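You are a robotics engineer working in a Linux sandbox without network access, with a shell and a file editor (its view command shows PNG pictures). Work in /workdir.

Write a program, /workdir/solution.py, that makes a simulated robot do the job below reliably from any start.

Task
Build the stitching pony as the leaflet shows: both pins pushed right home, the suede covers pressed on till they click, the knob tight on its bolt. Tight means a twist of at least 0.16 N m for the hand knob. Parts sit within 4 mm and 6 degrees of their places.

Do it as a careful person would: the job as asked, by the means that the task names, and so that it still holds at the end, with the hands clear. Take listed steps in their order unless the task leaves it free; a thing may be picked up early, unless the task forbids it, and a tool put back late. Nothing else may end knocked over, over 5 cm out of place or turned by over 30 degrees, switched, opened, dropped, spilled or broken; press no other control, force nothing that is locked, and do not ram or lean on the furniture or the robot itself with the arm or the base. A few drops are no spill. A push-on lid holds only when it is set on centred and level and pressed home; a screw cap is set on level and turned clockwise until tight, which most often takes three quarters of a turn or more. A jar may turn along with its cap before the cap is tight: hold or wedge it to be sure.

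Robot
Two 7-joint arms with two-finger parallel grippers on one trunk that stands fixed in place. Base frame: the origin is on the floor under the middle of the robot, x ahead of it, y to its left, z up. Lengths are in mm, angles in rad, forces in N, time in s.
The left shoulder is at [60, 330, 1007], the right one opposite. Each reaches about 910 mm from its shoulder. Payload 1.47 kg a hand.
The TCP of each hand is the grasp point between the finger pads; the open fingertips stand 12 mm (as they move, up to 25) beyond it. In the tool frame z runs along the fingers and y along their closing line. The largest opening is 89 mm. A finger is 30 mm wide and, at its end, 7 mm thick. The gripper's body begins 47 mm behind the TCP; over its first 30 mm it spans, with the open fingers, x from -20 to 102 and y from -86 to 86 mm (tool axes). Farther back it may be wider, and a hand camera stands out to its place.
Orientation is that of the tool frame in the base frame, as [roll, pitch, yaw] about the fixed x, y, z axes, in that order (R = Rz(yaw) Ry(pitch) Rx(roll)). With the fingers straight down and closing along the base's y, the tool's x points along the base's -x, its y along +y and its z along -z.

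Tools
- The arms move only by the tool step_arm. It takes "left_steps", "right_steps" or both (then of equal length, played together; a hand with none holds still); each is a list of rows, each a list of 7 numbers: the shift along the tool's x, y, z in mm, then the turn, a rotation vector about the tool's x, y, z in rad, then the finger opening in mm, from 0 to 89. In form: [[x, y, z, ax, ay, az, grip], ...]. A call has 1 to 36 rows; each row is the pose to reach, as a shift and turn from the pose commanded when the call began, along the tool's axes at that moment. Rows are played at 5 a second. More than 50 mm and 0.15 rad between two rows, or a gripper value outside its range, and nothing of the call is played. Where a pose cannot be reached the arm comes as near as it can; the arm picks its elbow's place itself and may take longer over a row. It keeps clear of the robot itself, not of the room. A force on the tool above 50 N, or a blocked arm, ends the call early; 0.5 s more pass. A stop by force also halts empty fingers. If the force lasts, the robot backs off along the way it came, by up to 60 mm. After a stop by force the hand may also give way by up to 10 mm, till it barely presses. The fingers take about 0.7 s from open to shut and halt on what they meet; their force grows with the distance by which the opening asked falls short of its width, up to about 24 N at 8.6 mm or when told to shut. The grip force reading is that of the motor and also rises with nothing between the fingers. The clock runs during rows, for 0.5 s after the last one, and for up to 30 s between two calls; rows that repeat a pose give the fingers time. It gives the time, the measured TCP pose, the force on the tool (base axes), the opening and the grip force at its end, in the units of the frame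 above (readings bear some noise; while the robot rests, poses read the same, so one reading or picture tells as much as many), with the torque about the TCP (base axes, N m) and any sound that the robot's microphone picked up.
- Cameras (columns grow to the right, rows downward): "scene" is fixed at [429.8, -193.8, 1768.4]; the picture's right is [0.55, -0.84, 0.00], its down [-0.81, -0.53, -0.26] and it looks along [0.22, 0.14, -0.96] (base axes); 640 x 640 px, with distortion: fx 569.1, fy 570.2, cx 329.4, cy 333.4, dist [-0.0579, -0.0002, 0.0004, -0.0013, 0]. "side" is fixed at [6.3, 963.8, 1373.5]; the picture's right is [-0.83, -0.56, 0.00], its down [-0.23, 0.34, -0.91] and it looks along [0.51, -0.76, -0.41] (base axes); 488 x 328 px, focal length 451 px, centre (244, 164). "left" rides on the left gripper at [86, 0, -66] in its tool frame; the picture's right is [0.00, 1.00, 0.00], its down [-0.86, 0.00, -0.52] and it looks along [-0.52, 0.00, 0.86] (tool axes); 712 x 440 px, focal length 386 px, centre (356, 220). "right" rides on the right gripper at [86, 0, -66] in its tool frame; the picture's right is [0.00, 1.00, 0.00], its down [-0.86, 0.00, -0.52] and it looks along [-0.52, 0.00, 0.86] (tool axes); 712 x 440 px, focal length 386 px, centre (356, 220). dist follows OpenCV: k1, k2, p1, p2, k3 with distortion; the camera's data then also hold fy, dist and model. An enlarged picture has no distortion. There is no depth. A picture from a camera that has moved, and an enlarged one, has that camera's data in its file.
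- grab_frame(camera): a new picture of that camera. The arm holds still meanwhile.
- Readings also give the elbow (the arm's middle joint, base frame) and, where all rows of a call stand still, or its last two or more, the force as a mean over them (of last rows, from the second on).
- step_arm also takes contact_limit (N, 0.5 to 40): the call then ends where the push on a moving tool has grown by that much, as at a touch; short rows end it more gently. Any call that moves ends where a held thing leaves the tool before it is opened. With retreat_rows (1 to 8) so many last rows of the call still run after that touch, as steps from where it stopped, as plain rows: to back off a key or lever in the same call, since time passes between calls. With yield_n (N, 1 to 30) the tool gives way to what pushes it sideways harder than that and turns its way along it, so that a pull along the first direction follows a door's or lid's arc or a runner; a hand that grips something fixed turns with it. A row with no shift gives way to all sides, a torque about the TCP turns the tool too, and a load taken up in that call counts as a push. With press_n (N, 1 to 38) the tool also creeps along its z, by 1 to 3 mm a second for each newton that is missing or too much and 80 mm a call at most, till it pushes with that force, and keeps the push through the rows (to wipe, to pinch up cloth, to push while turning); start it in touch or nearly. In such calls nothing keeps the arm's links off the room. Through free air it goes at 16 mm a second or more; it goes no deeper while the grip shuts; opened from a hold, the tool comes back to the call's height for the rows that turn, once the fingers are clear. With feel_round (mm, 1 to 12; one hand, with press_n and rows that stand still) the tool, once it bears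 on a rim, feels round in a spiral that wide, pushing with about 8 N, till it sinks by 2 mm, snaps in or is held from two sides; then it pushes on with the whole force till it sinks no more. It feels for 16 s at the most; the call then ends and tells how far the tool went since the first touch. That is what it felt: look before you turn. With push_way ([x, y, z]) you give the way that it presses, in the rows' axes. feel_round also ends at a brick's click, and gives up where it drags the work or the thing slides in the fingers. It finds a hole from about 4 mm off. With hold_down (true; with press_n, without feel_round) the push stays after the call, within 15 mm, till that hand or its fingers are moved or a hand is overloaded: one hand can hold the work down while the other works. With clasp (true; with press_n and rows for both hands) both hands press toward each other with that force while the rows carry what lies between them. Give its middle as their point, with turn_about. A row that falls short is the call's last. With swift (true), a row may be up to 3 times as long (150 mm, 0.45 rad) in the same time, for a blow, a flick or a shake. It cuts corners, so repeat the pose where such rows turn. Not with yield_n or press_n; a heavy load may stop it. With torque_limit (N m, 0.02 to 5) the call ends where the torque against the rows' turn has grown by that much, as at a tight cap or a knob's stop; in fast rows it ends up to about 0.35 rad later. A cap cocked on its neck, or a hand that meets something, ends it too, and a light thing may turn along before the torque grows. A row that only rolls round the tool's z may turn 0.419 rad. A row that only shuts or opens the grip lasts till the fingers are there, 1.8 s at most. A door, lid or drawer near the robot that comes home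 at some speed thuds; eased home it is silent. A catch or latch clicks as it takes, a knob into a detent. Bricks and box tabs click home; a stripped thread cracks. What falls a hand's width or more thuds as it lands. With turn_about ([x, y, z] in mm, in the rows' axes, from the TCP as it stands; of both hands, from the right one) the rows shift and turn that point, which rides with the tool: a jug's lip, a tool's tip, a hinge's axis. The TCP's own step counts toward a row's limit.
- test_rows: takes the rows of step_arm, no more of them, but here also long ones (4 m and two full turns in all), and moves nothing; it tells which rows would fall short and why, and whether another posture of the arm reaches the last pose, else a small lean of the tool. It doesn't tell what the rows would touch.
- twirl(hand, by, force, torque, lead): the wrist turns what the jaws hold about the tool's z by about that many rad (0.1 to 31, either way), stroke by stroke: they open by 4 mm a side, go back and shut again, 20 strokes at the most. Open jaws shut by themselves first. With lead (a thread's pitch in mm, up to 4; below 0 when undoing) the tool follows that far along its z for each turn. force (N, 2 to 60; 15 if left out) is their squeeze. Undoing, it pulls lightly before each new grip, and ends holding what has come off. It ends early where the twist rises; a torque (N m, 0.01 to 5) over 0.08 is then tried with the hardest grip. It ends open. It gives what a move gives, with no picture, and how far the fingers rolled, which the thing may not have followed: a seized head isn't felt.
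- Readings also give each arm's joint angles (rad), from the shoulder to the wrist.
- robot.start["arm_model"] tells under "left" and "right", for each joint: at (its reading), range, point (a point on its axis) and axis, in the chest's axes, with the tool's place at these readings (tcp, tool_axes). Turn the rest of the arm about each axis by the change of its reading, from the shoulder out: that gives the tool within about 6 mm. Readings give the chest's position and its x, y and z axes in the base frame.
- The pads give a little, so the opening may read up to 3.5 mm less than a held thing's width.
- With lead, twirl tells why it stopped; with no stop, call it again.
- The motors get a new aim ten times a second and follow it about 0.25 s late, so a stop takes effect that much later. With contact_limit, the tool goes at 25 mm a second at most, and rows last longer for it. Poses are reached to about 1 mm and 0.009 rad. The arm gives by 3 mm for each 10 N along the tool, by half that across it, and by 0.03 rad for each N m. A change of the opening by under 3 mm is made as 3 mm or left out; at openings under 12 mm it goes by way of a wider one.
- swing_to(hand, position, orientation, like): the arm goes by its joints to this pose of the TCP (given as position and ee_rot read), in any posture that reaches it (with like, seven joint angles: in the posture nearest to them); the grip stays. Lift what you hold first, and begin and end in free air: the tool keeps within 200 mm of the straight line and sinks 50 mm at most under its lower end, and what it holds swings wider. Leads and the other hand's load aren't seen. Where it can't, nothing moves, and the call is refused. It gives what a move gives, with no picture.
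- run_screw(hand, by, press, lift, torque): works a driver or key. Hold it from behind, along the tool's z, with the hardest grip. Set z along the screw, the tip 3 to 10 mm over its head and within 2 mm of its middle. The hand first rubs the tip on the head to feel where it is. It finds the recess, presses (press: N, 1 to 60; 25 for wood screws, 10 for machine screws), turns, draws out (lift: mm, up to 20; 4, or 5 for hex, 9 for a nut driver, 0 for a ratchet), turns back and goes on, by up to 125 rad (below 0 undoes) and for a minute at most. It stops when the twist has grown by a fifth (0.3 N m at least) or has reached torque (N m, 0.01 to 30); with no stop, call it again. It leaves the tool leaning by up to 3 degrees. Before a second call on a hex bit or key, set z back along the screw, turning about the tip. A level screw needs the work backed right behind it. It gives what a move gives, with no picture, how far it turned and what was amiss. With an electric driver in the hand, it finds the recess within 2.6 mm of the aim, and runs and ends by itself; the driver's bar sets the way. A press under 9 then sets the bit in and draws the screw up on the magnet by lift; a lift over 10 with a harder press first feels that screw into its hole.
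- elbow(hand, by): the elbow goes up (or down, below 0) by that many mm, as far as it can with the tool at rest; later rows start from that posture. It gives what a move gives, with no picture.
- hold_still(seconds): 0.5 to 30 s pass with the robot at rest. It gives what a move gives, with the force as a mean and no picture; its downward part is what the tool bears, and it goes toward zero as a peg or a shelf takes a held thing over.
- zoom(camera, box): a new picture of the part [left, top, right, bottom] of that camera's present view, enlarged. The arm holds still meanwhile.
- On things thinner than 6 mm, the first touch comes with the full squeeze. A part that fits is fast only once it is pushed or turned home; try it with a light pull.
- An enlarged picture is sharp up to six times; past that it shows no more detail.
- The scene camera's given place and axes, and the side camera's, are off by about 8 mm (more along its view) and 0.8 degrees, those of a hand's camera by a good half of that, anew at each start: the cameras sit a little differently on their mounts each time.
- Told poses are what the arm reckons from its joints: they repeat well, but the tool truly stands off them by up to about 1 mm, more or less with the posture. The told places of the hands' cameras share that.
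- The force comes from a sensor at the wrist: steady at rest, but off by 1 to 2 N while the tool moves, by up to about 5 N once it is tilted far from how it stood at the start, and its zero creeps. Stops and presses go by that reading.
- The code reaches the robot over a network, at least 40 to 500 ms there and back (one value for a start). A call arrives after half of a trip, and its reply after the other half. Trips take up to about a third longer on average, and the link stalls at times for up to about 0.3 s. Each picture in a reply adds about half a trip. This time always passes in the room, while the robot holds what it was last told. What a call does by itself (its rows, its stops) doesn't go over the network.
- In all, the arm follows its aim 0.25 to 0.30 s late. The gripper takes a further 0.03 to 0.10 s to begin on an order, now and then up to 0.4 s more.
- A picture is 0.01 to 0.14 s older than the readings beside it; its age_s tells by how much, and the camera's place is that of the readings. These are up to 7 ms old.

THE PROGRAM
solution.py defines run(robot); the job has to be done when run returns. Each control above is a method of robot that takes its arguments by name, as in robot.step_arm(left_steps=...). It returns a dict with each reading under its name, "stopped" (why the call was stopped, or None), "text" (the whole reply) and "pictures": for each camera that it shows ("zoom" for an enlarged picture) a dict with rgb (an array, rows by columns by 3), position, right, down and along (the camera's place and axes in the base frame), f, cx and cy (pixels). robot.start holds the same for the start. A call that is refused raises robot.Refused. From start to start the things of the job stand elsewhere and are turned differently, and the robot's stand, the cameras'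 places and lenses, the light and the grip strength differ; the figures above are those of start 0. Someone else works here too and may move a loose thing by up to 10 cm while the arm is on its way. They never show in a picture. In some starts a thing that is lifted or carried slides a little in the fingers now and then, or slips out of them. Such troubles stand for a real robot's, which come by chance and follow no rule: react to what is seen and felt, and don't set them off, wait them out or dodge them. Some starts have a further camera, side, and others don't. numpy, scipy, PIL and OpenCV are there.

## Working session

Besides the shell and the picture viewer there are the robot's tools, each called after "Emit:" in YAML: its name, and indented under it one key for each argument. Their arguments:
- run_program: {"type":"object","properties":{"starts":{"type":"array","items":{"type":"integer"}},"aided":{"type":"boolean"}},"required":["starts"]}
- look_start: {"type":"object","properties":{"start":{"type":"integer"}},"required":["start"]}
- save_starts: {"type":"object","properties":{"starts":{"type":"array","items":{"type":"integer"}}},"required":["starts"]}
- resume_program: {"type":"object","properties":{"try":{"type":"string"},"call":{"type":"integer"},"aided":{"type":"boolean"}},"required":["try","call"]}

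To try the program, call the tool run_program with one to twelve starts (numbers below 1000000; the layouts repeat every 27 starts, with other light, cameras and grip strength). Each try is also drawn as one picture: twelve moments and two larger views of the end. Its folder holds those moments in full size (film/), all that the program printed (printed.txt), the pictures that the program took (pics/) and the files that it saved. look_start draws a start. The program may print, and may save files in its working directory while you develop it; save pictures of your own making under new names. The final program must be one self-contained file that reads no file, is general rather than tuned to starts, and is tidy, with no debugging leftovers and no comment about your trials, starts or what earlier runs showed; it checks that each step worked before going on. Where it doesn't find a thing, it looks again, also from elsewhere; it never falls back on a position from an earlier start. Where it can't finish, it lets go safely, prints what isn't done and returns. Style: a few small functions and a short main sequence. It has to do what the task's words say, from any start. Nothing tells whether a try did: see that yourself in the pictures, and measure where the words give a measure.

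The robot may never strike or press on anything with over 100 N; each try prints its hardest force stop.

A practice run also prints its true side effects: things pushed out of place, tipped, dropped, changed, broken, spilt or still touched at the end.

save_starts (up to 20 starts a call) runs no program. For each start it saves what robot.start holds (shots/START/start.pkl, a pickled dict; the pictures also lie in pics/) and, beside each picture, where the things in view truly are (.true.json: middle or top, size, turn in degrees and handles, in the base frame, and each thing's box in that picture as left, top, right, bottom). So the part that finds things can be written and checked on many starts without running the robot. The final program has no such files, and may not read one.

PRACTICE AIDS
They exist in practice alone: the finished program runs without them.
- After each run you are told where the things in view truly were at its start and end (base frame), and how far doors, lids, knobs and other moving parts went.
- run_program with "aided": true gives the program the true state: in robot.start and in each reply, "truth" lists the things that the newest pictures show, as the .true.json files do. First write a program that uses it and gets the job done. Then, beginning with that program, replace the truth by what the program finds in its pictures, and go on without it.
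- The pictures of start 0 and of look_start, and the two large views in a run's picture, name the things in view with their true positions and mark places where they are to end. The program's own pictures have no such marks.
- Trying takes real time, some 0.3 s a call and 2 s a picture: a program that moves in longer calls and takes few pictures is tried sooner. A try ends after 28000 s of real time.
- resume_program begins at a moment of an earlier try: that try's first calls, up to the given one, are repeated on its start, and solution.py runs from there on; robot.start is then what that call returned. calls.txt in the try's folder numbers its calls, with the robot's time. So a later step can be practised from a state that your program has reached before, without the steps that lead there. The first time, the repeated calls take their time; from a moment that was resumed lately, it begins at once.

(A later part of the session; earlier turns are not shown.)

```bash
cd /workdir; cat src/a_geometry.py src/b_parts.py src/c_vision.py
```

```text
import collections
import contextlib
import functools
import itertools

import cv2
import numpy as np
from scipy.linalg import block_diag
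from scipy.sparse.csgraph import dijkstra
from scipy.spatial import ConvexHull
from scipy.spatial.distance import cdist
from scipy.spatial.transform import Rotation

# ---------------------------------------------------------------- geometry

X, Y, Z = np.eye(3)
rad = np.radians
norm = np.linalg.norm


def unit(v):
    v = np.asarray(v, float)
    return v / np.maximum(norm(v, axis=-1, keepdims=True), 1e-12)


def pose(R=np.eye(3), p=(0, 0, 0)):
    T = np.eye(4)
    T[:3, :3], T[:3, 3] = R, p
    return T


def shift(*p):
    return pose(p=np.ravel(p))


def turn(vector, about=(0, 0, 0)):
    R = Rotation.from_rotvec(vector).as_matrix()
    return pose(R, about - R @ about)


def inv(T):
    return pose(T[:3, :3].T, -T[:3, :3].T @ T[:3, 3])


def apply(T, points):
    return np.asarray(points) @ T[:3, :3].T + T[:3, 3]


def rotvec(T):
    return Rotation.from_matrix(T[:3, :3]).as_rotvec()


def frame(z, x, p=(0, 0, 0)):
    """The pose at p with this z axis and its x axis as near to x as can be."""
    z = unit(z)
    y = unit(np.cross(z, np.asarray(x) + [1e-7, 2e-7, 3e-7]))
    return pose(np.c_[np.cross(y, z), y, z], p)


def blend(A, B, share):
    D = inv(A) @ B
    return A @ pose(turn(rotvec(D) * share)[:3, :3], D[:3, 3] * share)


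def box(xs, ys, zs):
    return np.array(list(itertools.product(xs, ys, zs)), float)


def ring(radius, z, sides=24):
    a = np.arange(sides) * 2 * np.pi / sides
    return np.c_[radius * np.cos(a), radius * np.sin(a), np.full(sides, z)]


def lathe(*profile):
    return np.vstack([ring(radius, z) for radius, z in profile])


def prism(profile, half):
    return np.array([(x, y, z) for x, z in profile for y in (-half, half)], float)


def mark(loop, normal, at):
    """The outline of a hole in the face with this normal."""
    return apply(frame(normal, Y, at), loop), np.asarray(normal, float)


def oblong(a, b):
    return np.array([(-a, -b, 0), (a, -b, 0), (a, b, 0), (-a, b, 0)], float)


class Shape:
    """A union of convex solids, with marks (outlines of holes) on their faces."""

    def __init__(self, solids, marks=(), step=3.0):
        self.hulls = [ConvexHull(s) for s in solids]
        self.planes = [np.unique(h.equations.round(5), axis=0) for h in self.hulls]
        self.corners = np.vstack(solids)
        self.low, self.high = self.corners.min(0), self.corners.max(0)
        self.middle, self.radius = (self.low + self.high) / 2, norm(self.high - self.low) / 2
        self.marks, self.step = marks, step

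    def edges(self):
        """Rows of point, tangent, the normals on both sides, and how squarely both must face the eye for the edge to show."""
        lines = [line for hull in self.hulls for line in self._hull_lines(hull)]
        edges = self._real(self._sample(lines, self.step))
        lines = [(a, b, n, n, 0.3) for loop, n in self.marks for a, b in zip(loop, np.roll(loop, 1, 0))]
        return np.vstack([edges, self._sample(lines, self.step)]) if lines else edges

    def skin(self):
        """Points spread over the surface."""
        step = max(self.step, 4.0)
        skin = np.vstack([h.points[h.vertices] for h in self.hulls] + [self._skin(h, step) for h in self.hulls])
        skin = skin[self.distance(skin) > -0.3]
        return skin[np.sort(np.unique((skin / step).round(), axis=0, return_index=True)[1])]

    @functools.cache
    def spread(self, step):
        """Points on the surface, about this far apart."""
        return self.skin[np.unique((self.skin / step).round(), axis=0, return_index=True)[1]]

    @staticmethod
    def _hull_lines(hull):
        for i, others in enumerate(hull.neighbors):
            for k, j in enumerate(others):
                n, m = hull.equations[i, :3], hull.equations[j, :3]
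                if j > i and n @ m < 0.9999:
                    yield (*hull.points[np.delete(hull.simplices[i], k)], n, m, 0.12 if n @ m < 0.9 else 1)

    @staticmethod
    def _sample(lines, step):
        rows = []
        for a, b, n, m, facing in lines:
            count = max(1, round(norm(b - a) / step))
            rows += [np.r_[a + (b - a) * (k + 0.5) / count, unit(b - a), n, m, facing] for k in range(count)]
        return np.array(rows)

    def _real(self, edges):
        """Leave out the seams where two solids meet flush."""
        p, n, m = edges[:, :3], edges[:, 6:9], edges[:, 9:12]
        cos = (n * m).sum(1, keepdims=True)
        shut_n = self.distance(p + 0.1 * n - 0.3 * unit(m - cos * n)) < 0
        shut_m = self.distance(p + 0.1 * m - 0.3 * unit(n - cos * m)) < 0
        hollow = self.distance(p + 0.3 * unit(n + m)) < 0
        return edges[~(shut_n | shut_m) | (hollow & (shut_n != shut_m))]

    @staticmethod
    def _skin(hull, step):
        points = []
        for a, b, c in hull.points[hull.simplices]:
            n = int(max(norm(b - a), norm(c - a), norm(c - b)) / step) + 1
            u, v = np.triu_indices(n + 1)
            points.append(a + np.outer(u / n, b - a) + np.outer(1 - v / n, c - a))
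        return np.vstack(points)

    def distance(self, points):
        """A lower bound on the distance from the shape, below zero inside it."""
        return np.min([(planes[:, :3] @ points.T + planes[:, 3:]).max(0) for planes in self.planes], axis=0)

    def hides(self, points, eye, margin=-0.25):
        """Whether the shape, grown by the margin, lies between each point and the eye."""
        hidden = np.zeros(len(points), bool)
        for planes in self.planes:
            a = planes[:, :3] @ points.T + planes[:, 3:] - margin
            b = (planes[:, :3] @ eye + planes[:, 3] - margin)[:, None]
            t = a / np.where(np.abs(a - b) < 1e-9, 1e-9, a - b)
            enter = np.where((a > 0) & (b <= 0), t, 0).max(0)
            leave = np.where((a <= 0) & (b > 0), t, 1).min(0)
            hidden |= (enter < leave) & ~((a > 0) & (b > 0)).any(0)
        return hidden

    def outline(self, eye):
        """The edge samples that show from the eye."""
        e = self.edges
        sight = unit(eye - e[:, :3])
        a, b = (sight * e[:, 6:9]).sum(1), (sight * e[:, 9:12]).sum(1)
        e = e[((a > 0) != (b > 0)) | (np.minimum(a, b) > e[:, 12])]
        return e[~self.hides(e[:, :3], eye)]


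class Balls:
    """A union of spheres, to stand for an arm."""

    def __init__(self, centres, radii):
        self.centres, self.radii = centres, radii
        self.low, self.high = (centres - radii[:, None]).min(0), (centres + radii[:, None]).max(0)
        self.middle, self.radius = (self.low + self.high) / 2, norm(self.high - self.low) / 2

    def distance(self, points):
        return (cdist(self.centres, points) - self.radii[:, None]).min(0)

    def hides(self, points, eye, margin=0.0):
        sight, offset = points - eye, self.centres - eye
        along = offset @ unit(sight).T
        aside = (offset**2).sum(1)[:, None] - along**2
        return ((aside < (self.radii[:, None] + margin) ** 2) & (along > 0) & (along < norm(sight, axis=1))).any(0)


class Thing:
    """A shape at a pose. A built part has its place on the base, a missing one isn't sure, one that has clicked or is threaded on is fast."""

    def __init__(self, kind, T, shape=None):
        self.kind, self.T, self.shape = kind, T, shape or SHAPES[kind]
        self.place, self.sure, self.fast = None, True, False

    @property
    def middle(self):
        return apply(self.T, self.shape.middle)

    def at(self, T):
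        return Thing(self.kind, T, self.shape)

    def hides(self, points, eye, margin):
        back = inv(self.T)
        return self.shape.hides(apply(back, points), apply(back, eye), margin)


def gap(points, things, cap=30.0, table=True):
    """How far the points are from the things and the table, up to the cap."""
    flat = points.reshape(-1, 3)
    gaps = np.minimum(flat[:, 2] - TABLE if table else np.full(len(flat), cap), cap)
    low, high = flat.min(0), flat.max(0)
    for thing in things:
        shape, middle = thing.shape, thing.middle
        if norm(np.clip(middle, low, high) - middle) < shape.radius + cap:
            local = (flat - thing.T[:3, 3]) @ thing.T[:3, :3]
            inside = np.abs(local - shape.middle) < (shape.high - shape.low) / 2 + cap
            near = np.flatnonzero(inside[:, 0] & inside[:, 1] & inside[:, 2])
            if len(near):
                gaps[near] = np.minimum(gaps[near], shape.distance(local[near]))
    return gaps.reshape(points.shape[:-1])


def carry(poses, points):
    """The points at each of the poses."""
    poses = np.asarray(poses)
    return points @ np.swapaxes(poses[..., :3, :3], -1, -2) + poses[..., None, :3, 3]


# ---------------------------------------------------------------- the parts and the gripper (mm)

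TABLE = 740.0
SIDES = (1, -1)


def block(x, y, dx, dy, top, foot=9):
    return box((x - dx / 2, x + dx / 2), (y - dy / 2, y + dy / 2), (foot, top))


def walls(x, y, outer, inner, top, foot=9):
    (a, b), (c, d) = outer, inner
    return [block(x, y + s * (b + d) / 4, a, (b - d) / 2, top, foot) for s in SIDES] + [
        block(x + s * (a + c) / 4, y, (a - c) / 2, d, top, foot) for s in SIDES]


def cradle(x, y, slot, floor):
    return [block(x, y, 8, slot + 8, floor)] + [block(x, y + s * (slot / 2 + 2), 8, 4, floor + 6, floor) for s in SIDES]


def bores(radius, x, y, z):
    return [mark(ring(radius, 0, 12), s * X, (s * x, k * y, z)) for s in SIDES for k in SIDES]


SHAPES = {
    "base": Shape(
        [block(0, 0, 260, 90, 18, 0), *walls(0, 0, (87.1, 75.5), (63.3, 50.7), 57.9, 18)]
        + [block(s * 23.55, 0, 16.2, 50.7, 25.8, 18) for s in SIDES],
        [mark(ring(5.1, 0, 12), Z, (-100, 0, 18)), mark(ring(19, 0), Z, (100, 0, 18))]
        + [mark(ring(5, 0, 12), s * k * X, (s * x, -12 * s, 43)) for s in SIDES for k, x in ((1, 43.55), (-1, 31.65))]),
    "spacer": Shape([np.r_[block(0, 0, 30, 50, 56, 4), block(0, 0, 28, 48, 0, 0)]], bores(4.8, 15, 12, 25)),
    "jaw": Shape(
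        [np.r_[block(0, 0, 16, 50, 130, 4), block(0, 0, 13.4, 47.4, 0, 0)],
         prism([(-8, 130), (8, 130), (22, 164), (22, 170), (6, 170), (-8, 146)], 25),
         np.r_[block(14, 0, 8, 48, 188.5, 170), block(14, 0, 5, 46, 190, 190)]],
        bores(4.8, 8, 12, 17) + [mark(oblong(5.3, 5.3), s * X, (s * 8, 0, 100)) for s in SIDES]),
    "pin": Shape([lathe((8, -20), (9, -19), (9, 0)), lathe((4, 0), (4, 66.5), (1.8, 74))], step=2),
    "cover": Shape([block(0, 0, 14.5, 54.5, 24.4, 0)],
                   [mark(oblong(24.4, 4.5), -Z, 0 * Z)] + [mark([26 * X, -26 * X], s * X, (s * 7.25, 0, 21.3)) for s in SIDES], step=2),
    "bolt": Shape([lathe((4, -11.5), (8, -10), (11, -8), (11, 0)), block(0, 0, 10.1, 10.1, 12, 0), lathe((4, 12), (4, 83), (2.9, 84.2))], step=2),
    "washer": Shape([lathe((13.7, -2.8), (13.7, 2.8))], [mark(ring(4.6, 0), s * Z, s * 2.8 * Z) for s in SIDES], step=2),
    "knob": Shape(
        [lathe((9.5, 0), (9.5, 10)), lathe((15.7, 10), (15.7, 27))]
        + [np.r_[ring(4, 10.1, 16), ring(4, 26.9, 16)] + p for p in ring(14, 0, 6)],
        [mark(ring(4.2, 0), Z, 27 * Z), mark(ring(4.2, 0), -Z, 0 * Z)], step=2),
    "post": Shape([lathe((4.2, 0), (5, 0.8), (5, 69.2), (4.2, 70))], step=2),
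    "wax": Shape([lathe((17.5, 0), (17.9, 1), (17.9, 24), (16, 26))], step=2),
    "reel": Shape([lathe((16.8, 0), (18.5, 2.7), (18.5, 43.3), (16.8, 46))],
                  [mark(ring(r, 0), s * Z, (23 + 23 * s) * Z) for r in (5.4, 9.2) for s in SIDES], step=2),
    "jaw board": Shape(
        [block(0, 0, 240, 260, 9, 0), *walls(-70, 85, (34, 68), (18, 52), 37), *walls(20, 85, (34, 68), (18, 52), 37),
         block(85, 85, 7, 40, 19), block(85, 0, 7, 40, 19), *cradle(-70, -25, 9, 20), *cradle(-20, -25, 9, 20),
         *cradle(-40, -95, 12, 19), *cradle(15, -95, 9, 20)], step=5),
    "parts board": Shape(
        [block(0, 0, 240, 260, 9, 0), *walls(-75, -15, (15, 37), (7, 29), 16), block(0, -15, 7, 7, 15),
         block(80, -15, 28, 28, 29), block(80, 85, 8, 8, 15), *cradle(13, -95, 9, 20), *cradle(63, -95, 9, 20)], step=5),
    "board": Shape([block(0, 0, 240, 260, 9, 0)], step=5),
    "leaflet": Shape([prism([(-141, 0), (141, 0), (0, 268)], 210)], step=12),
    "trunk": Shape([box((-200, 120), (-150, 150), (0, 1150))], step=500),
    "wall": Shape([box((-500, 1500), (-300, 0), (0, 2000))], step=500),
}


def fingertip(width):
    """How far the fingertips stand beyond the TCP: they swing forward as they shut."""
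    return np.sqrt(55**2 - (width / 2 - 9) ** 2) - 30.2


@functools.cache
def fingers(width):
    tip, y, solids = fingertip(width), width / 2, []
    for s in SIDES:
        solids += [np.vstack([box((-x, x), (s * y, s * (y + 6)), (tip - z,)) for x, z in ((11.5, 0), (14.5, 1.5), (16, 5), (16, 41))]),
                   box((-8.5, 8.5), (s * (y + 6), s * (y + 11)), (tip - 41, tip - 6)),
                   box((-14, 14), (s * (y + 3), s * (y + 20)), (tip - 56, tip - 37))]
    return Shape(solids)


@functools.cache
def palm(width):
    tip, y = fingertip(width), width / 2
    links = [np.r_[box((-14, 14), (s * (y + 3), s * (y + 34)), (tip - 68, tip - 52)),
                   box((-9, 9), (s * 15, s * (y + 41)), (-97, -78))] for s in SIDES]
    body = np.r_[box((-20, 30), (-40, 40), (-47,)), box((-26, 32), (-52, 52), (-80,)), ring(41, -150, 12)]
    camera = prism([(73, -72), (96, -59), (109, -84), (85, -100)], 15)
    strut = prism([(33, -115), (33, -128), (86, -94), (80, -85)], 6)
    wrist = np.r_[ring(41, -150, 12), ring(41, -200, 12)]
    return Shape([*links, body, camera, strut, wrist, box((-57, -28), (-18, 18), (-122, -78))], step=10)


@functools.cache
def hand_points(width, step):
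    return np.r_[fingers(width).spread(step), palm(width).spread(1.6 * step + 4)]


@functools.cache
def fingertips(width):
    points = fingers(width).spread(5)
    return points[points[:, 2] > fingertip(width) - 4]


# ---------------------------------------------------------------- fitting shapes to pictures

def lens():
    return Thing("lens", np.eye(4), Balls(np.zeros((1, 3)), np.zeros(1)))


class View:
    """A picture without distortion. Its lens is a Thing whose pose corrects the camera's told place."""

    def __init__(self, picture, lens, blockers=()):
        self.f, self.lens, self.blockers = picture["f"], lens, list(blockers)
        self.centre, self.colours = np.array([picture["cx"], picture["cy"]]) - 0.5, {}
        axes = np.c_[picture["right"], picture["down"], picture["along"]]
        self.told = pose(Rotation.from_matrix(axes).as_matrix(), picture["position"])
        self.levels = [cv2.GaussianBlur(np.array(picture["rgb"], np.uint8), (0, 0), 0.7)]
        for _ in range(3):
            self.levels.append(cv2.pyrDown(self.levels[-1]))

    @property
    def T(self):
        return self.told @ self.lens.T

    @property
    def eye(self):
        return self.T[:3, 3]

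    def project(self, points):
        local = apply(inv(self.T), points)
        return self.f * local[..., :2] / np.maximum(local[..., 2:], 1) + self.centre, local[..., 2]

    def covers(self, pixels, border=0):
        height, width = self.levels[0].shape[:2]
        u, v = pixels[..., 0], pixels[..., 1]
        return (u > border) & (v > border) & (u < width - 1 - border) & (v < height - 1 - border)


def in_sight(points, eye, things, margin=1.0):
    """Which points no thing hides from the eye."""
    seen, centre = np.ones(len(points), bool), points.mean(0)
    spread, sight = norm(points - centre, axis=1).max(), centre - eye
    for thing in things:
        nearest = eye + sight * np.clip((thing.middle - eye) @ sight / (sight @ sight), 0, 1)
        if norm(thing.middle - nearest) < thing.shape.radius + spread + margin:
            seen &= ~thing.hides(points, eye, margin)
    return seen


def edge_offsets(view, pixels, tangents, reach):
    """How far (px) across each pixel's tangent the likeliest edge lies, and how sure that is."""
    level = int(np.clip(np.log2(reach / 6), 0, 3))
    scale, normals = 2**level, tangents[:, ::-1] * [1, -1]
    count = int(2 * reach / scale) + 3
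    steps = np.arange(-count, count + 1) / 2
    lines = pixels[:, None] / scale + steps[:, None] * normals[:, None]
    profile = np.mean([cv2.remap(view.levels[level], (lines + k * tangents[:, None]).astype(np.float32), None,
                                 cv2.INTER_CUBIC, borderMode=cv2.BORDER_REPLICATE) for k in (-1.5, 0, 1.5)], axis=0)
    slope = norm((profile[:, 2:] - profile[:, :-2]) / (profile.mean(1, keepdims=True) + 25), axis=2)
    before, here, after, steps = slope[:, :-2], slope[:, 1:-1], slope[:, 2:], steps[2:-2]
    merit = ((here >= after) & (here > before)) * np.sqrt(here) * np.exp(-(steps * scale / reach) ** 2)
    best = np.arange(len(pixels)), merit.argmax(1)
    a, b, c = before[best], here[best], after[best]
    offsets = steps[best[1]] + np.clip((a - c) / np.minimum(a - 2 * b + c, -1e-6), -1, 1) / 4
    return offsets * scale, np.clip((b - 0.02) / 0.06, 0, 1) * (merit[best] > 0)


def match_edges(view, thing, reach, others):
    """For the thing's edges in sight: point, direction across, offset (mm), sureness and pixel size (mm)."""
    pixel, depth = view.project(thing.middle)
    if depth < 20 or not view.covers(pixel, -view.f * thing.shape.radius / depth):
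        return None
    edges = thing.shape.outline(apply(inv(thing.T), view.eye))
    points = apply(thing.T, edges[:, :3])
    pixels, depth = view.project(points)
    keep = view.covers(pixels, 4) & (depth > 20)
    if keep.sum() > 2:
        keep &= in_sight(points, view.eye, [other for other in (*others, *view.blockers) if other is not thing])
    if keep.sum() < 3:
        return None
    points, pixels, size = points[keep], pixels[keep], depth[keep] / view.f
    tangents = unit(view.project(points + 0.1 * edges[keep, 3:6] @ thing.T[:3, :3].T)[0] - pixels)
    offsets, sure = edge_offsets(view, pixels, tangents, max(2.5, reach / np.median(size)))
    normals = tangents[:, ::-1] * [1, -1]
    across = np.c_[normals, -((pixels - view.centre) * normals).sum(1) / view.f] @ view.T[:3, :3].T
    return points, across, offsets * size, sure, size


def trust(turns, shifts, T=np.eye(4), lever=(0, 0, 0)):
    """The weight of a pose known to these standard deviations along the axes of T, at this lever from the thing's middle."""
    A = np.kron(np.eye(2), T[:3, :3].T)
    A[3:, :3] = T[:3, :3].T @ np.cross(np.eye(3), lever).T
    return A.T @ np.diag(np.r_[np.ones(3) * turns, np.ones(3) * shifts] ** -2.0) @ A


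def moved(thing, start):
    return np.r_[rotvec(thing.T @ inv(start.T)), thing.middle - start.middle]


LOOSE = trust(0.15, 10)
LEVEL = trust((0.001, 0.001, 0.2), (10, 10, 0.7))
MOUNT = trust(0.015, 8)


def fit(free, views, reaches, others=()):
    """Move the free things and lenses, given with their trust, until their edges lie on the pictures' edges."""
    slots = {thing: slice(6 * k, 6 * k + 6) for k, thing in enumerate(free)}
    starts, prior = {thing: thing.at(thing.T) for thing in free}, block_diag(*free.values())
    bodies = [thing for thing in free if "lens" not in thing.kind]
    for reach in reaches:
        rows = [np.zeros((1, len(prior) + 2))]
        for view, thing in itertools.product(views, bodies):
            if found := match_edges(view, thing, reach, [*others, *bodies]):
                points, across, offsets, sure, size = found
                row, R = np.zeros((len(points), len(prior))), view.told[:3, :3]
                row[:, slots[thing]] = np.c_[np.cross(points - thing.middle, across), across]
                if view.lens in free:
                    row[:, slots[view.lens]] = -np.c_[np.cross(points - view.eye, across) @ R, across @ R]
                rows.append(np.c_[row, offsets, 0.1 * sure / (0.2**2 + size**2)])
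        rows = np.vstack(rows)
        J, offsets, weights = rows[:, :-2], rows[:, -2], rows[:, -1]
        pull, step = prior @ np.concatenate([moved(*pair) for pair in starts.items()]), np.zeros(len(prior))
        for share in (1, 0.6, 0.4, 0.25, 0.25):
            JW = J.T * (weights / (1 + ((offsets - J @ step) / (reach * share)) ** 2) ** 2)
            step = np.linalg.solve(JW @ J + prior, JW @ offsets - pull)
        for thing, slot in slots.items():
            thing.T = shift(step[slot][3:]) @ turn(step[slot][:3], thing.middle) @ thing.T


def confirmed(thing, views, others):
    """For each of the thing's edge samples in sight, how well the pictures confirm it, from 0 to 1."""
    marks = [np.zeros(5)]
    for view in views:
        if found := match_edges(view, thing, 1.2, others):
            _, _, offsets, sure, size = found
            marks.append(sure * np.exp(-((offsets / (0.6 + size)) ** 2)))
    return np.concatenate(marks)


Match = collections.namedtuple("Match", "thing share evidence")


def best_fit(guesses, views, weight, reaches, others, expected=None, lead=0):
    """Fit each guess at a thing. Gives the one with the most evidence; the first guess has the given lead."""
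    matches = []
    for guess in guesses:
        fit({guess: weight}, views, reaches, others)
        marks, surprise = confirmed(guess, views, others), moved(guess, expected or guess)
        matches.append(Match(guess, marks.mean(), (marks - 0.45).sum() - min(surprise @ weight @ surprise, 15)))
    return max(matches, key=lambda match: match.evidence + lead * (match is matches[0]))
```

```bash
cd /workdir; cat src/d_find.py src/h_look.py
```

```text
# ---------------------------------------------------------------- finding things

# Colours from shade to light, as log(red/green), log(green/blue) and log(green), all relative to the table's grey.
WOOD, BRASS = ((0.35, 0.55, -0.7), (0.19, 0.22, 0.35)), ((0.45, 1.28, -0.4), (0.32, 0.55, -0.33))
PALE = ((0.16, 0.28, 0.18), (0.12, 0.15, 0.45))
COLOURS = {
    "table": ((0, 0, -0.5), (0, 0, 0.15)), "leaflet": ((0.08, 0.1, 0.2), (0.06, 0.05, 0.7)), "board": PALE, "jaw board": PALE, "parts board": PALE,
    "base": ((0.42, 0.35, -1.3), (0.16, 0, -0.05)), "spacer": WOOD, "jaw": WOOD, "pin": ((1.07, 0.21, -1.09), (0.6, -0.02, -0.37)),
    "cover": ((0.76, 1.06, -1.28), (0.6, 0.58, -0.24)), "bolt": ((0.12, 0.2, -0.62), (0.01, -0.04, 0.41)), "washer": BRASS,
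    "knob": ((0.18, 0.29, -1.15), (0.01, -0.1, -0.47)), "post": BRASS, "wax": ((0.43, 1.12, -0.48), (0.24, 0.62, 0.41)),
    "reel": ((0.22, 0.43, -0.4), (0.09, 0.13, 0.49))}

# Which of its own directions points up when a part is at rest.
RESTS = {"spacer": (Z, -Z, X, Y), "jaw": (Z, X, -X, Y, -Y), "cover": (Z, -Z, X, Y), "pin": (X, X, X, Z), "bolt": (X, X, X, Z),
         "washer": (X, Z), "knob": (Z, Z, -Z, X), "post": (Z, X), "wax": (Z, Z, X), "reel": (Z, Z, X)}
SIGHTS = unit(np.vstack([Z, -Z] + [ring(np.sin(a), np.cos(a), round(16 * np.sin(a))) for a in rad(np.arange(1, 8) * 22.5)]))


def tint(rgb):
    r, g, b = np.moveaxis(np.log(rgb + np.float32(6)), -1, 0)
    return np.stack([r - g, g - b, g], -1)


def set_grey(views):
    """Tell the views' lens how the table's top looks through it: it is the bluest thing there."""
    grid, found = box(np.arange(500, 900, 12), np.arange(-500, 500, 12), (TABLE,)), []
    for view in views:
        pixels, depth = view.project(grid)
        u, v = pixels[view.covers(pixels) & (depth > 0)].astype(int).T
        found.append(tint(view.levels[0][v, u]))
    found = np.vstack(found)
    warmth = found[:, :2].sum(1)
    views[0].lens.grey = np.median(found[warmth < np.percentile(warmth, 10) + 0.06], axis=0)


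def colour_map(view, kind):
    """How likely each pixel of the half-size picture shows this kind of thing."""
    if not view.colours:
        scale = np.array([0.03, 0.06, 0.2], np.float32)
        tints = (tint(view.levels[1]) - view.lens.grey.astype(np.float32)) / scale
        for colour in set(COLOURS.values()):
            a, b = np.array(colour, np.float32) / scale
            along = np.clip((tints - a) @ (b - a) / ((b - a) @ (b - a)), 0, 1)[..., None]
            view.colours[colour] = (1 + ((tints - a - along * (b - a)) ** 2).sum(-1) / 4) ** -3
        total = sum(view.colours.values()) + 0.01
        view.colours = {colour: (255 * odds / total).astype(np.uint8) for colour, odds in view.colours.items()}
    return view.colours[COLOURS[kind]]


def grain(image):
    """The picture's edges as vectors of twice their gradient's angle, at most 1 long."""
    gx, gy = (cv2.Sobel(image, cv2.CV_32F, k, 1 - k) / (8 * (image + np.float32(25))) for k in (1, 0))
    edges = np.dstack([(gx**2 - gy**2).sum(2), (2 * gx * gy).sum(2)])
    return edges / (norm(edges, axis=2, keepdims=True) + 0.06**2)


@functools.cache
def sketches(kind):
    """Per line of sight: 32 edge points, their tangents and 16 points in the coloured part, in homogeneous columns."""
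    shape = SHAPES[kind]
    skin = shape.skin[shape.skin[:, 2] < 0] if kind == "pin" else shape.skin
    inner = 0.85 * skin[np.random.default_rng(0).choice(len(skin), 16)] + 0.15 * skin.mean(0)
    table = []
    for sight in SIGHTS:
        edges = shape.outline(shape.middle + 600 * sight)
        edges = edges[np.linspace(0, len(edges) - 1, 32).astype(int)]
        table.append(np.c_[np.r_[edges[:, 3:6], edges[:, :3], inner], np.arange(80) >= 32].T)
    return np.array(table, np.float32)


def unexplained(view, known):
    """A half-size mask that is 0 where the picture shows a hand or a known thing that others don't lie on."""
    mask = np.ones(view.levels[1].shape[:2], np.float32)
    for thing in (*known, *view.blockers):
        if thing.kind in (*RESTS, "leaflet", "fingers"):
            for hull in thing.shape.hulls:
                pixels, depth = view.project(apply(thing.T, hull.points))
                if depth.min() > 10:
                    cv2.fillConvexPoly(mask, cv2.convexHull((pixels / 2).round().astype(np.int32)), 0)
    return mask


class Clues:
    """What the views show of the colour and the edges of a kind of thing, where no known thing explains it."""

    def __init__(self, kind, views, known, near):
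        self.kind, self.shape, self.views, self.known = kind, SHAPES[kind], views, known
        self.sizes = [norm(view.eye - near) / view.f for view in views]
        self.masks, self.colours = [unexplained(view, known) for view in views], []
        for view, size, mask in zip(views, self.sizes, self.masks):
            colour = colour_map(view, kind) * mask / 255
            self.colours.append(mask * (colour - 0.7 * cv2.blur(colour, (int(1.3 * self.shape.radius / size),) * 2)))

    def focus(self, blur):
        """Take the edges from pictures whose pixels are about this wide (mm)."""
        self.edges = []
        for view, size, mask in zip(self.views, self.sizes, self.masks):
            level = int(np.clip(np.log2(blur / size) + 0.5, 1, 3))
            edges = grain(view.levels[level])
            mask = cv2.resize(cv2.erode(mask, None), edges.shape[1::-1], interpolation=cv2.INTER_AREA)
            self.edges.append((2**level, np.dstack([edges * mask[..., None], mask])))

    def likeness(self, poses):
        total, count = np.zeros(len(poses)), np.ones(len(poses))
        for view, (scale, edges), colour in zip(self.views, self.edges, self.colours):
            M = (inv(view.T) @ poses)[:, :3].astype(np.float32)
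            middle = M @ np.r_[self.shape.middle, 1]
            size = view.f / np.maximum(middle[:, 2:], 1)
            seen = view.covers(size * middle[:, :2] + view.centre, -0.5 * size[:, 0] * self.shape.radius) & (middle[:, 2] > 50)
            if seen.any():
                local = M[seen] @ sketches(self.kind)[(np.einsum("nij,ni->nj", M[seen, :, :3], middle[seen]) @ SIGHTS.T).argmin(1)]
                flat = local[:, :2, 32:] / np.maximum(local[:, 2:, 32:], 1)
                du, dv = np.moveaxis(local[:, :2, :32] - flat[..., :32] * local[:, 2:, :32], 1, 0)
                u, v = np.moveaxis(np.float32(view.f) * flat + view.centre[:, None].astype(np.float32), 1, 0)
                cos, sin, shown = cv2.split(cv2.remap(edges, u[:, :32] / scale, v[:, :32] / scale, cv2.INTER_LINEAR))
                total[seen] += ((cos * (dv**2 - du**2) - 2 * sin * du * dv) / (du**2 + dv**2 + 1e-6)).mean(1)
                total[seen] += cv2.remap(colour, u[:, 32:] / 2, v[:, 32:] / 2, cv2.INTER_LINEAR).mean(1)
                count[seen] += 0.3 + 0.7 * shown.mean(1)
        return total / count

    def best(self, poses, count, apart):
        """The best poses that stay out of the known things, without those that put the shape nearly where a better one does."""
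        scores = self.likeness(poses)
        order = np.argsort(-scores)[:20 * count]
        clash = (gap(carry(poses[order], sketches(self.kind)[0, :3, 64:].T), self.known, 1, False) < -0.3).mean(1)
        poses = poses[order[np.argsort(clash - scores[order])]]
        axes = poses[:, :3, :3] * (self.shape.high - self.shape.low) / 2
        marks = np.c_[carry(poses, np.array([self.shape.middle, self.shape.skin.mean(0)])).reshape(-1, 6),
                      (axes @ np.swapaxes(axes, 1, 2)).reshape(-1, 9) / self.shape.radius / 2]
        chosen, free = [], np.ones(len(poses), bool)
        while free.any() and len(chosen) < count:
            chosen.append(free.argmax())
            free &= norm(marks - marks[chosen[-1]], axis=1) > apart
        return poses[chosen]

    def spots(self, area, count, random):
        """Random points low over the area, mostly where the views agree on the colour."""
        step = 5 if self.kind in RESTS else 15
        grid = np.stack(np.meshgrid(*(np.arange(*span, step) for span in area), TABLE + np.array([8, 20, 35])), -1)
        grid, votes, seen = grid.reshape(len(grid), -1, 3), 0, 1
        for view, colour in zip(self.views, self.colours):
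            pixels = view.project(grid)[0]
            votes, seen = votes + cv2.remap(colour, (pixels / 2).astype(np.float32), None, cv2.INTER_LINEAR), seen + view.covers(pixels)
        odds = (np.maximum(votes / seen, 0).ravel() + 0.02) ** 2
        return grid.reshape(-1, 3)[random.choice(len(odds), count, p=odds / odds.sum())] + random.uniform(-step / 2, step / 2, (count, 3))


def lowest(shape, poses):
    return (poses[:, 2, :3] @ shape.corners.T).min(1) + poses[:, 2, 3]


def rest_poses(kind):
    return np.array([inv(frame(up, X + Y + Z)) for up in RESTS.get(kind, (Z,))])


def guesses(kind, spots, random):
    """Random poses in which this kind of thing covers the spots and rests on the table or a little above it."""
    count, loose = len(spots), kind in RESTS
    spin, tilt = random.uniform(0, 2 * np.pi, (2, count)), loose * random.choice((0, 0.2), count) * random.normal(size=count)
    poses = np.tile(np.eye(4), (count, 1, 1))
    poses[:, :3, :3] = about_z(spin[0]) @ about_y(tilt) @ about_z(spin[1])
    poses = poses @ random.choice(rest_poses(kind), count)
    poses[:, :3, 3] = spots - np.einsum("nij,nj->ni", poses[:, :3, :3], random.choice(sketches(kind)[0, :3, 64:].T, count))
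    poses[:, 2, 3] += TABLE - lowest(SHAPES[kind], poses) + loose * random.choice((0, 9, 9, 16), count)
    return poses


def jiggled(kind, poses, by, random):
    """For each pose itself and eleven others near it."""
    shape, poses = SHAPES[kind], np.repeat(poses, 12, axis=0)
    steps = random.normal(0, by, (len(poses), 6)) * random.choice((0, 0, 1, 2), (len(poses), 6))
    steps *= 1 if kind in RESTS else (0, 0, 1, 1, 1, 0)
    steps[::12] = 0
    middles = carry(poses, shape.middle[None])[:, 0]
    poses[:, :3, :3] = Rotation.from_rotvec(steps[:, :3] / shape.radius).as_matrix() @ poses[:, :3, :3]
    poses[:, :3, 3] = middles + steps[:, 3:] - poses[:, :3, :3] @ shape.middle
    poses[:, 2, 3] += np.maximum(TABLE - lowest(shape, poses), 0)
    return poses


def candidates(kind, views, area, known, random):
    """A few likely poses for a thing of this kind in the area: random guesses that have climbed to where they look best."""
    clues = Clues(kind, views, known, np.r_[np.mean(area, axis=1), TABLE])
    poses = guesses(kind, clues.spots(area, 12000, random), random)
    for share, count in ((1, 120), (2, 40), (3, 12)):
        blur = clues.shape.radius**0.5 / share
        clues.focus(blur)
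        poses = clues.best(poses, count, 2 * blur)
        for _ in range(10):
            tries = jiggled(kind, poses, 0.7 * blur, random)
            poses = tries[12 * np.arange(len(poses)) + clues.likeness(tries).reshape(-1, 12).argmax(1)]
    return clues.best(poses, 3, 4 * blur)


def lookalikes(thing):
    """The thing as it is, and turned or slid in the ways that leave its outline nearly the same."""
    turns = {"spacer": (X, X / 2, -X / 2), "jaw": (Z,), "cover": (X,), "knob": (X, Z / 6), "wax": (X,), "bolt": (Z / 4,),
             "base": (Z,), "board": (Z / 2,)}.get(thing.kind, ())
    slides = (-7, 7) if thing.kind in ("jaw", "pin", "bolt", "post") else ()
    centre = thing.shape.middle * (Z if thing.kind == "jaw" else 1)
    return [thing.at(thing.T @ T) for T in [turn(np.pi * way, centre) for way in (0 * Z, *turns)] + [shift(by * Z) for by in slides]]


def coloured(thing, views, others):
    """Whether the pictures show a part's colour where it is thought to be. The post shines too much to tell."""
    points, odds = apply(thing.T, sketches(thing.kind)[0, :3, 64:].T), [np.zeros(1)]
    for view in views:
        pixels, depth = view.project(points)
        u, v = (pixels[view.covers(pixels) & (depth > 20) & in_sight(points, view.eye, [*others, *view.blockers])] / 2).astype(int).T
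        odds.append(colour_map(view, thing.kind)[v, u] / 255)
    return thing.kind not in RESTS or thing.kind == "post" or np.concatenate(odds).mean() > 0.12


SURE = 0.6


def find(kind, views, area, known, random, hints=(), searches=2):
    """The likeliest thing of this kind, from the hints or else in the area, and the share of its edges that is confirmed."""
    weight, reaches = LOOSE if kind in RESTS else LEVEL, np.array([1, 0.6, 0.35, 0.2]) * SHAPES[kind].radius ** 0.5
    found, share, shape = list(hints), 0, hints[0].shape if hints else None
    for search in range(not hints, searches + 1):
        found += [Thing(kind, T, shape) for T in candidates(kind, views, area, known, random)] if search else []
        found = [thing for thing in found if coloured(thing, views, known)] or found
        thing = best_fit(found, views, weight, reaches[:3], known).thing
        thing, share, _ = best_fit(lookalikes(thing), views, weight, reaches[kind != "board":], known)
        if kind in RESTS and 0.4 < share and (share < 0.8 or len(views) < 3):
            poses = np.array([each.T for each in (lookalikes(thing) if len(views) < 3 else [thing])])
            thing, share, _ = best_fit(list(map(thing.at, jiggled(kind, poses, 4, random))), views, weight, reaches[1:], known)
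        found, share = [thing], share * coloured(thing, views, known)
        if share > SURE:
            break
    return found[0], share


# ---------------------------------------------------------------- looking at the table

WORKTOP = np.array([(330, 1000), (-750, 750)])
BOARDS = ("board", "jaw board", "parts board")
PARTS = ("jaw", "jaw", "spacer", "cover", "cover", "knob", "wax", "reel", "post", "washer", "pin", "pin", "bolt")


def around(point, radius):
    return point[:2, None] + (-radius, radius)


def boards(cell):
    """The two boards, the left one first."""
    return sorted(cell.loose(*BOARDS), key=lambda board: -board.middle[1])


def table_front(cell):
    """How near to the robot the table surely reaches, and its middle between the boards."""
    return min(apply(b.T, b.shape.corners)[:, 0].min() for b in boards(cell)), np.mean([b.middle[1] for b in boards(cell)])


def looks(arm, target, distance, directions):
    """The views from as many of the directions as the arm can reach."""
    views = []
    if arm.other.span is None:
        arm.other.park()
    for direction in directions:
        with contextlib.suppress(Trouble):
            views.append(arm.look(target, distance, np.array(direction)))
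    return views


def table_views(cell):
    for arm in cell.arms:
        arm.park()
    views = [cell.picture(thing.middle + 40 * X, 260) for thing in (*boards(cell), cell.base)]
    for arm, board, s in zip(cell.arms, boards(cell), SIDES):
        views += looks(arm, board.middle + (30, -30 * s, 20), 380, ((-0.9, 0.3 * s, 1), (0, 0.7 * s, 1), Z, (-0.3, -0.8 * s, 1)))
        views += looks(arm, cell.base.middle, 300, ((0, 0.2 * s, 1), (-0.9, 0, 1)))
    return views


def tile_views(cell):
    """All that the fixed camera sees of the table, piece by piece."""
    front, middle = table_front(cell)
    spots = box(front + np.array([130, 430]), middle + np.array([-480, -160, 160, 480]), (TABLE,))
    for arm in cell.arms:
        arm.park()
    return [cell.picture(spot, 230) for spot in spots if cell.scene.covers(cell.scene.project(spot)[0], -20)]


def nearer_arm(cell, thing):
    return cell.left if thing.middle[1] > table_front(cell)[1] / 2 else cell.right


def high_views(cell, thing):
    arm, spot = nearer_arm(cell, thing), np.r_[thing.middle[:2], TABLE]
    for each in cell.arms:
        each.park()
    return [cell.picture(spot, 260), *looks(arm, spot, 360, ((-0.7, 0, 1), (0, 0.6, 1), (0, -0.6, 1)))]


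def close_views(cell, thing):
    """Two views from different sides, one of them onto a face with holes."""
    arm = nearer_arm(cell, thing)
    home = unit((arm.chain.shoulder - thing.middle) * (1, 1, 0))
    faces = [s * thing.T[:3, :3] @ normal for _, normal in thing.shape.marks for s in SIDES]
    face = max([face for face in faces if abs(face[2]) < 0.7] or [home], key=lambda face: face @ home)
    side = np.cross(Z, face)
    distance = np.clip(2.7 * thing.shape.radius, 150, 280)
    directions = np.array([face + Z, 0.6 * np.sign(side @ home + 1e-6) * side - 0.2 * face + Z])
    return looks(arm, thing.middle, distance, directions + cell.random.normal(0, 0.12, (2, 3)))


def rough_layout(cell):
    """Find the big things in the fixed camera's picture. Till the parts are known, the arms keep above them all."""
    cell.things = [Thing("clutter", np.eye(4), Shape([box(*WORKTOP, (TABLE, TABLE + 200))], step=500))]
    for arm in cell.arms:
        arm.park()
    views, found = [cell.picture(np.array([600, 0, TABLE]), 5000)], []
    set_grey(views)
    for kind in ("board", "board", "base", "leaflet"):
        found.append(find(kind, views, WORKTOP + [[200 * (kind == "leaflet")], [0]], found, cell.random, searches=1)[0])
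    cell.things, cell.base = cell.things + found, found[2]
    cell.front, middle = table_front(cell)
    cell.things += [Thing("wall", shift(0, middle - 660, 0)), Thing("trunk", np.eye(4))]
    return views


def calibrate(things, views, reaches):
    """Correct the cameras' places by things that lie level on the table."""
    fit({**dict.fromkeys(things, LEVEL), **{view.lens: MOUNT for view in views}}, views, reaches)


def exact_layout(cell, views):
    """Measure the big things, and tell the boards apart."""
    for each in {view.lens for view in views}:
        set_grey([view for view in views if view.lens is each])
    plain, (leaflet,) = boards(cell), cell.loose("leaflet")
    calibrate((*plain, cell.base), views, (25, 18, 12, 8, 5, 3))
    cell.base, found = find("base", views, WORKTOP, [], cell.random, [cell.base])[0], []
    for kind in ("parts board", "jaw board"):
        hints = [Thing(kind, b.T @ S) for b in plain for S in spins(4) if all(norm(b.middle - t.middle) > 100 for t in found)]
        found.append(find(kind, views[::2], WORKTOP, found, cell.random, hints)[0])
    calibrate((*found, cell.base), views, (4, 3, 2, 1.2, 1.2))
    leaflet = find("leaflet", views, WORKTOP + [[200], [0]], found, cell.random, [leaflet], 1)[0]
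    cell.things = [cell.base, *found, leaflet, *cell.loose("wall", "trunk")]


def survey(cell):
    exact_layout(cell, views := rough_layout(cell) + table_views(cell))
    corners = np.vstack([apply(thing.T, thing.shape.corners) for thing in (cell.base, *boards(cell))])
    area = np.c_[corners.min(0) - 40, corners.max(0) + (140, 40, 0)][:2]
    for kind in PARTS:
        thing, share = find(kind, views[1:], area, cell.known(), cell.random)
        thing.sure = share > SURE
        cell.things.append(thing)
    for arm, s in zip(cell.arms[::-1], SIDES):
        views += looks(arm, cell.base.middle + 20 * Z, 150, ((-0.8, 0, 1), (0, -0.7 * s, 1), (0, 0.4 * s, 1)))
    calibrate((cell.base, *boards(cell)), views, (3, 2, 1.2, 1.2))
    return True


def locate(cell, thing):
    """Make sure where a thing is: from close by, else from higher up round its last place, else over the whole table."""
    def search(views, area, searches):
        copy, others = cell.looks_of(thing)
        return find(thing.kind, views, area, others, cell.random, [copy], searches)

    for wider in (None, high_views, tile_views, table_views)[not thing.sure:]:
        if wider:
            thing.sure = False
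            found, share = search(wider(cell, thing), around(thing.middle, 220), 3) if wider is high_views else search(wider(cell), WORKTOP, 3)
            if share < 0.5:
                continue
            cell.move(thing, found.T)
            thing.sure = True
        found, share = search(close_views(cell, thing), around(thing.middle, 60), 1)
        if share > SURE:
            return cell.move(thing, found.T)
    thing.sure = False
    raise Trouble(f"the {thing.kind} is nowhere to be seen")
```

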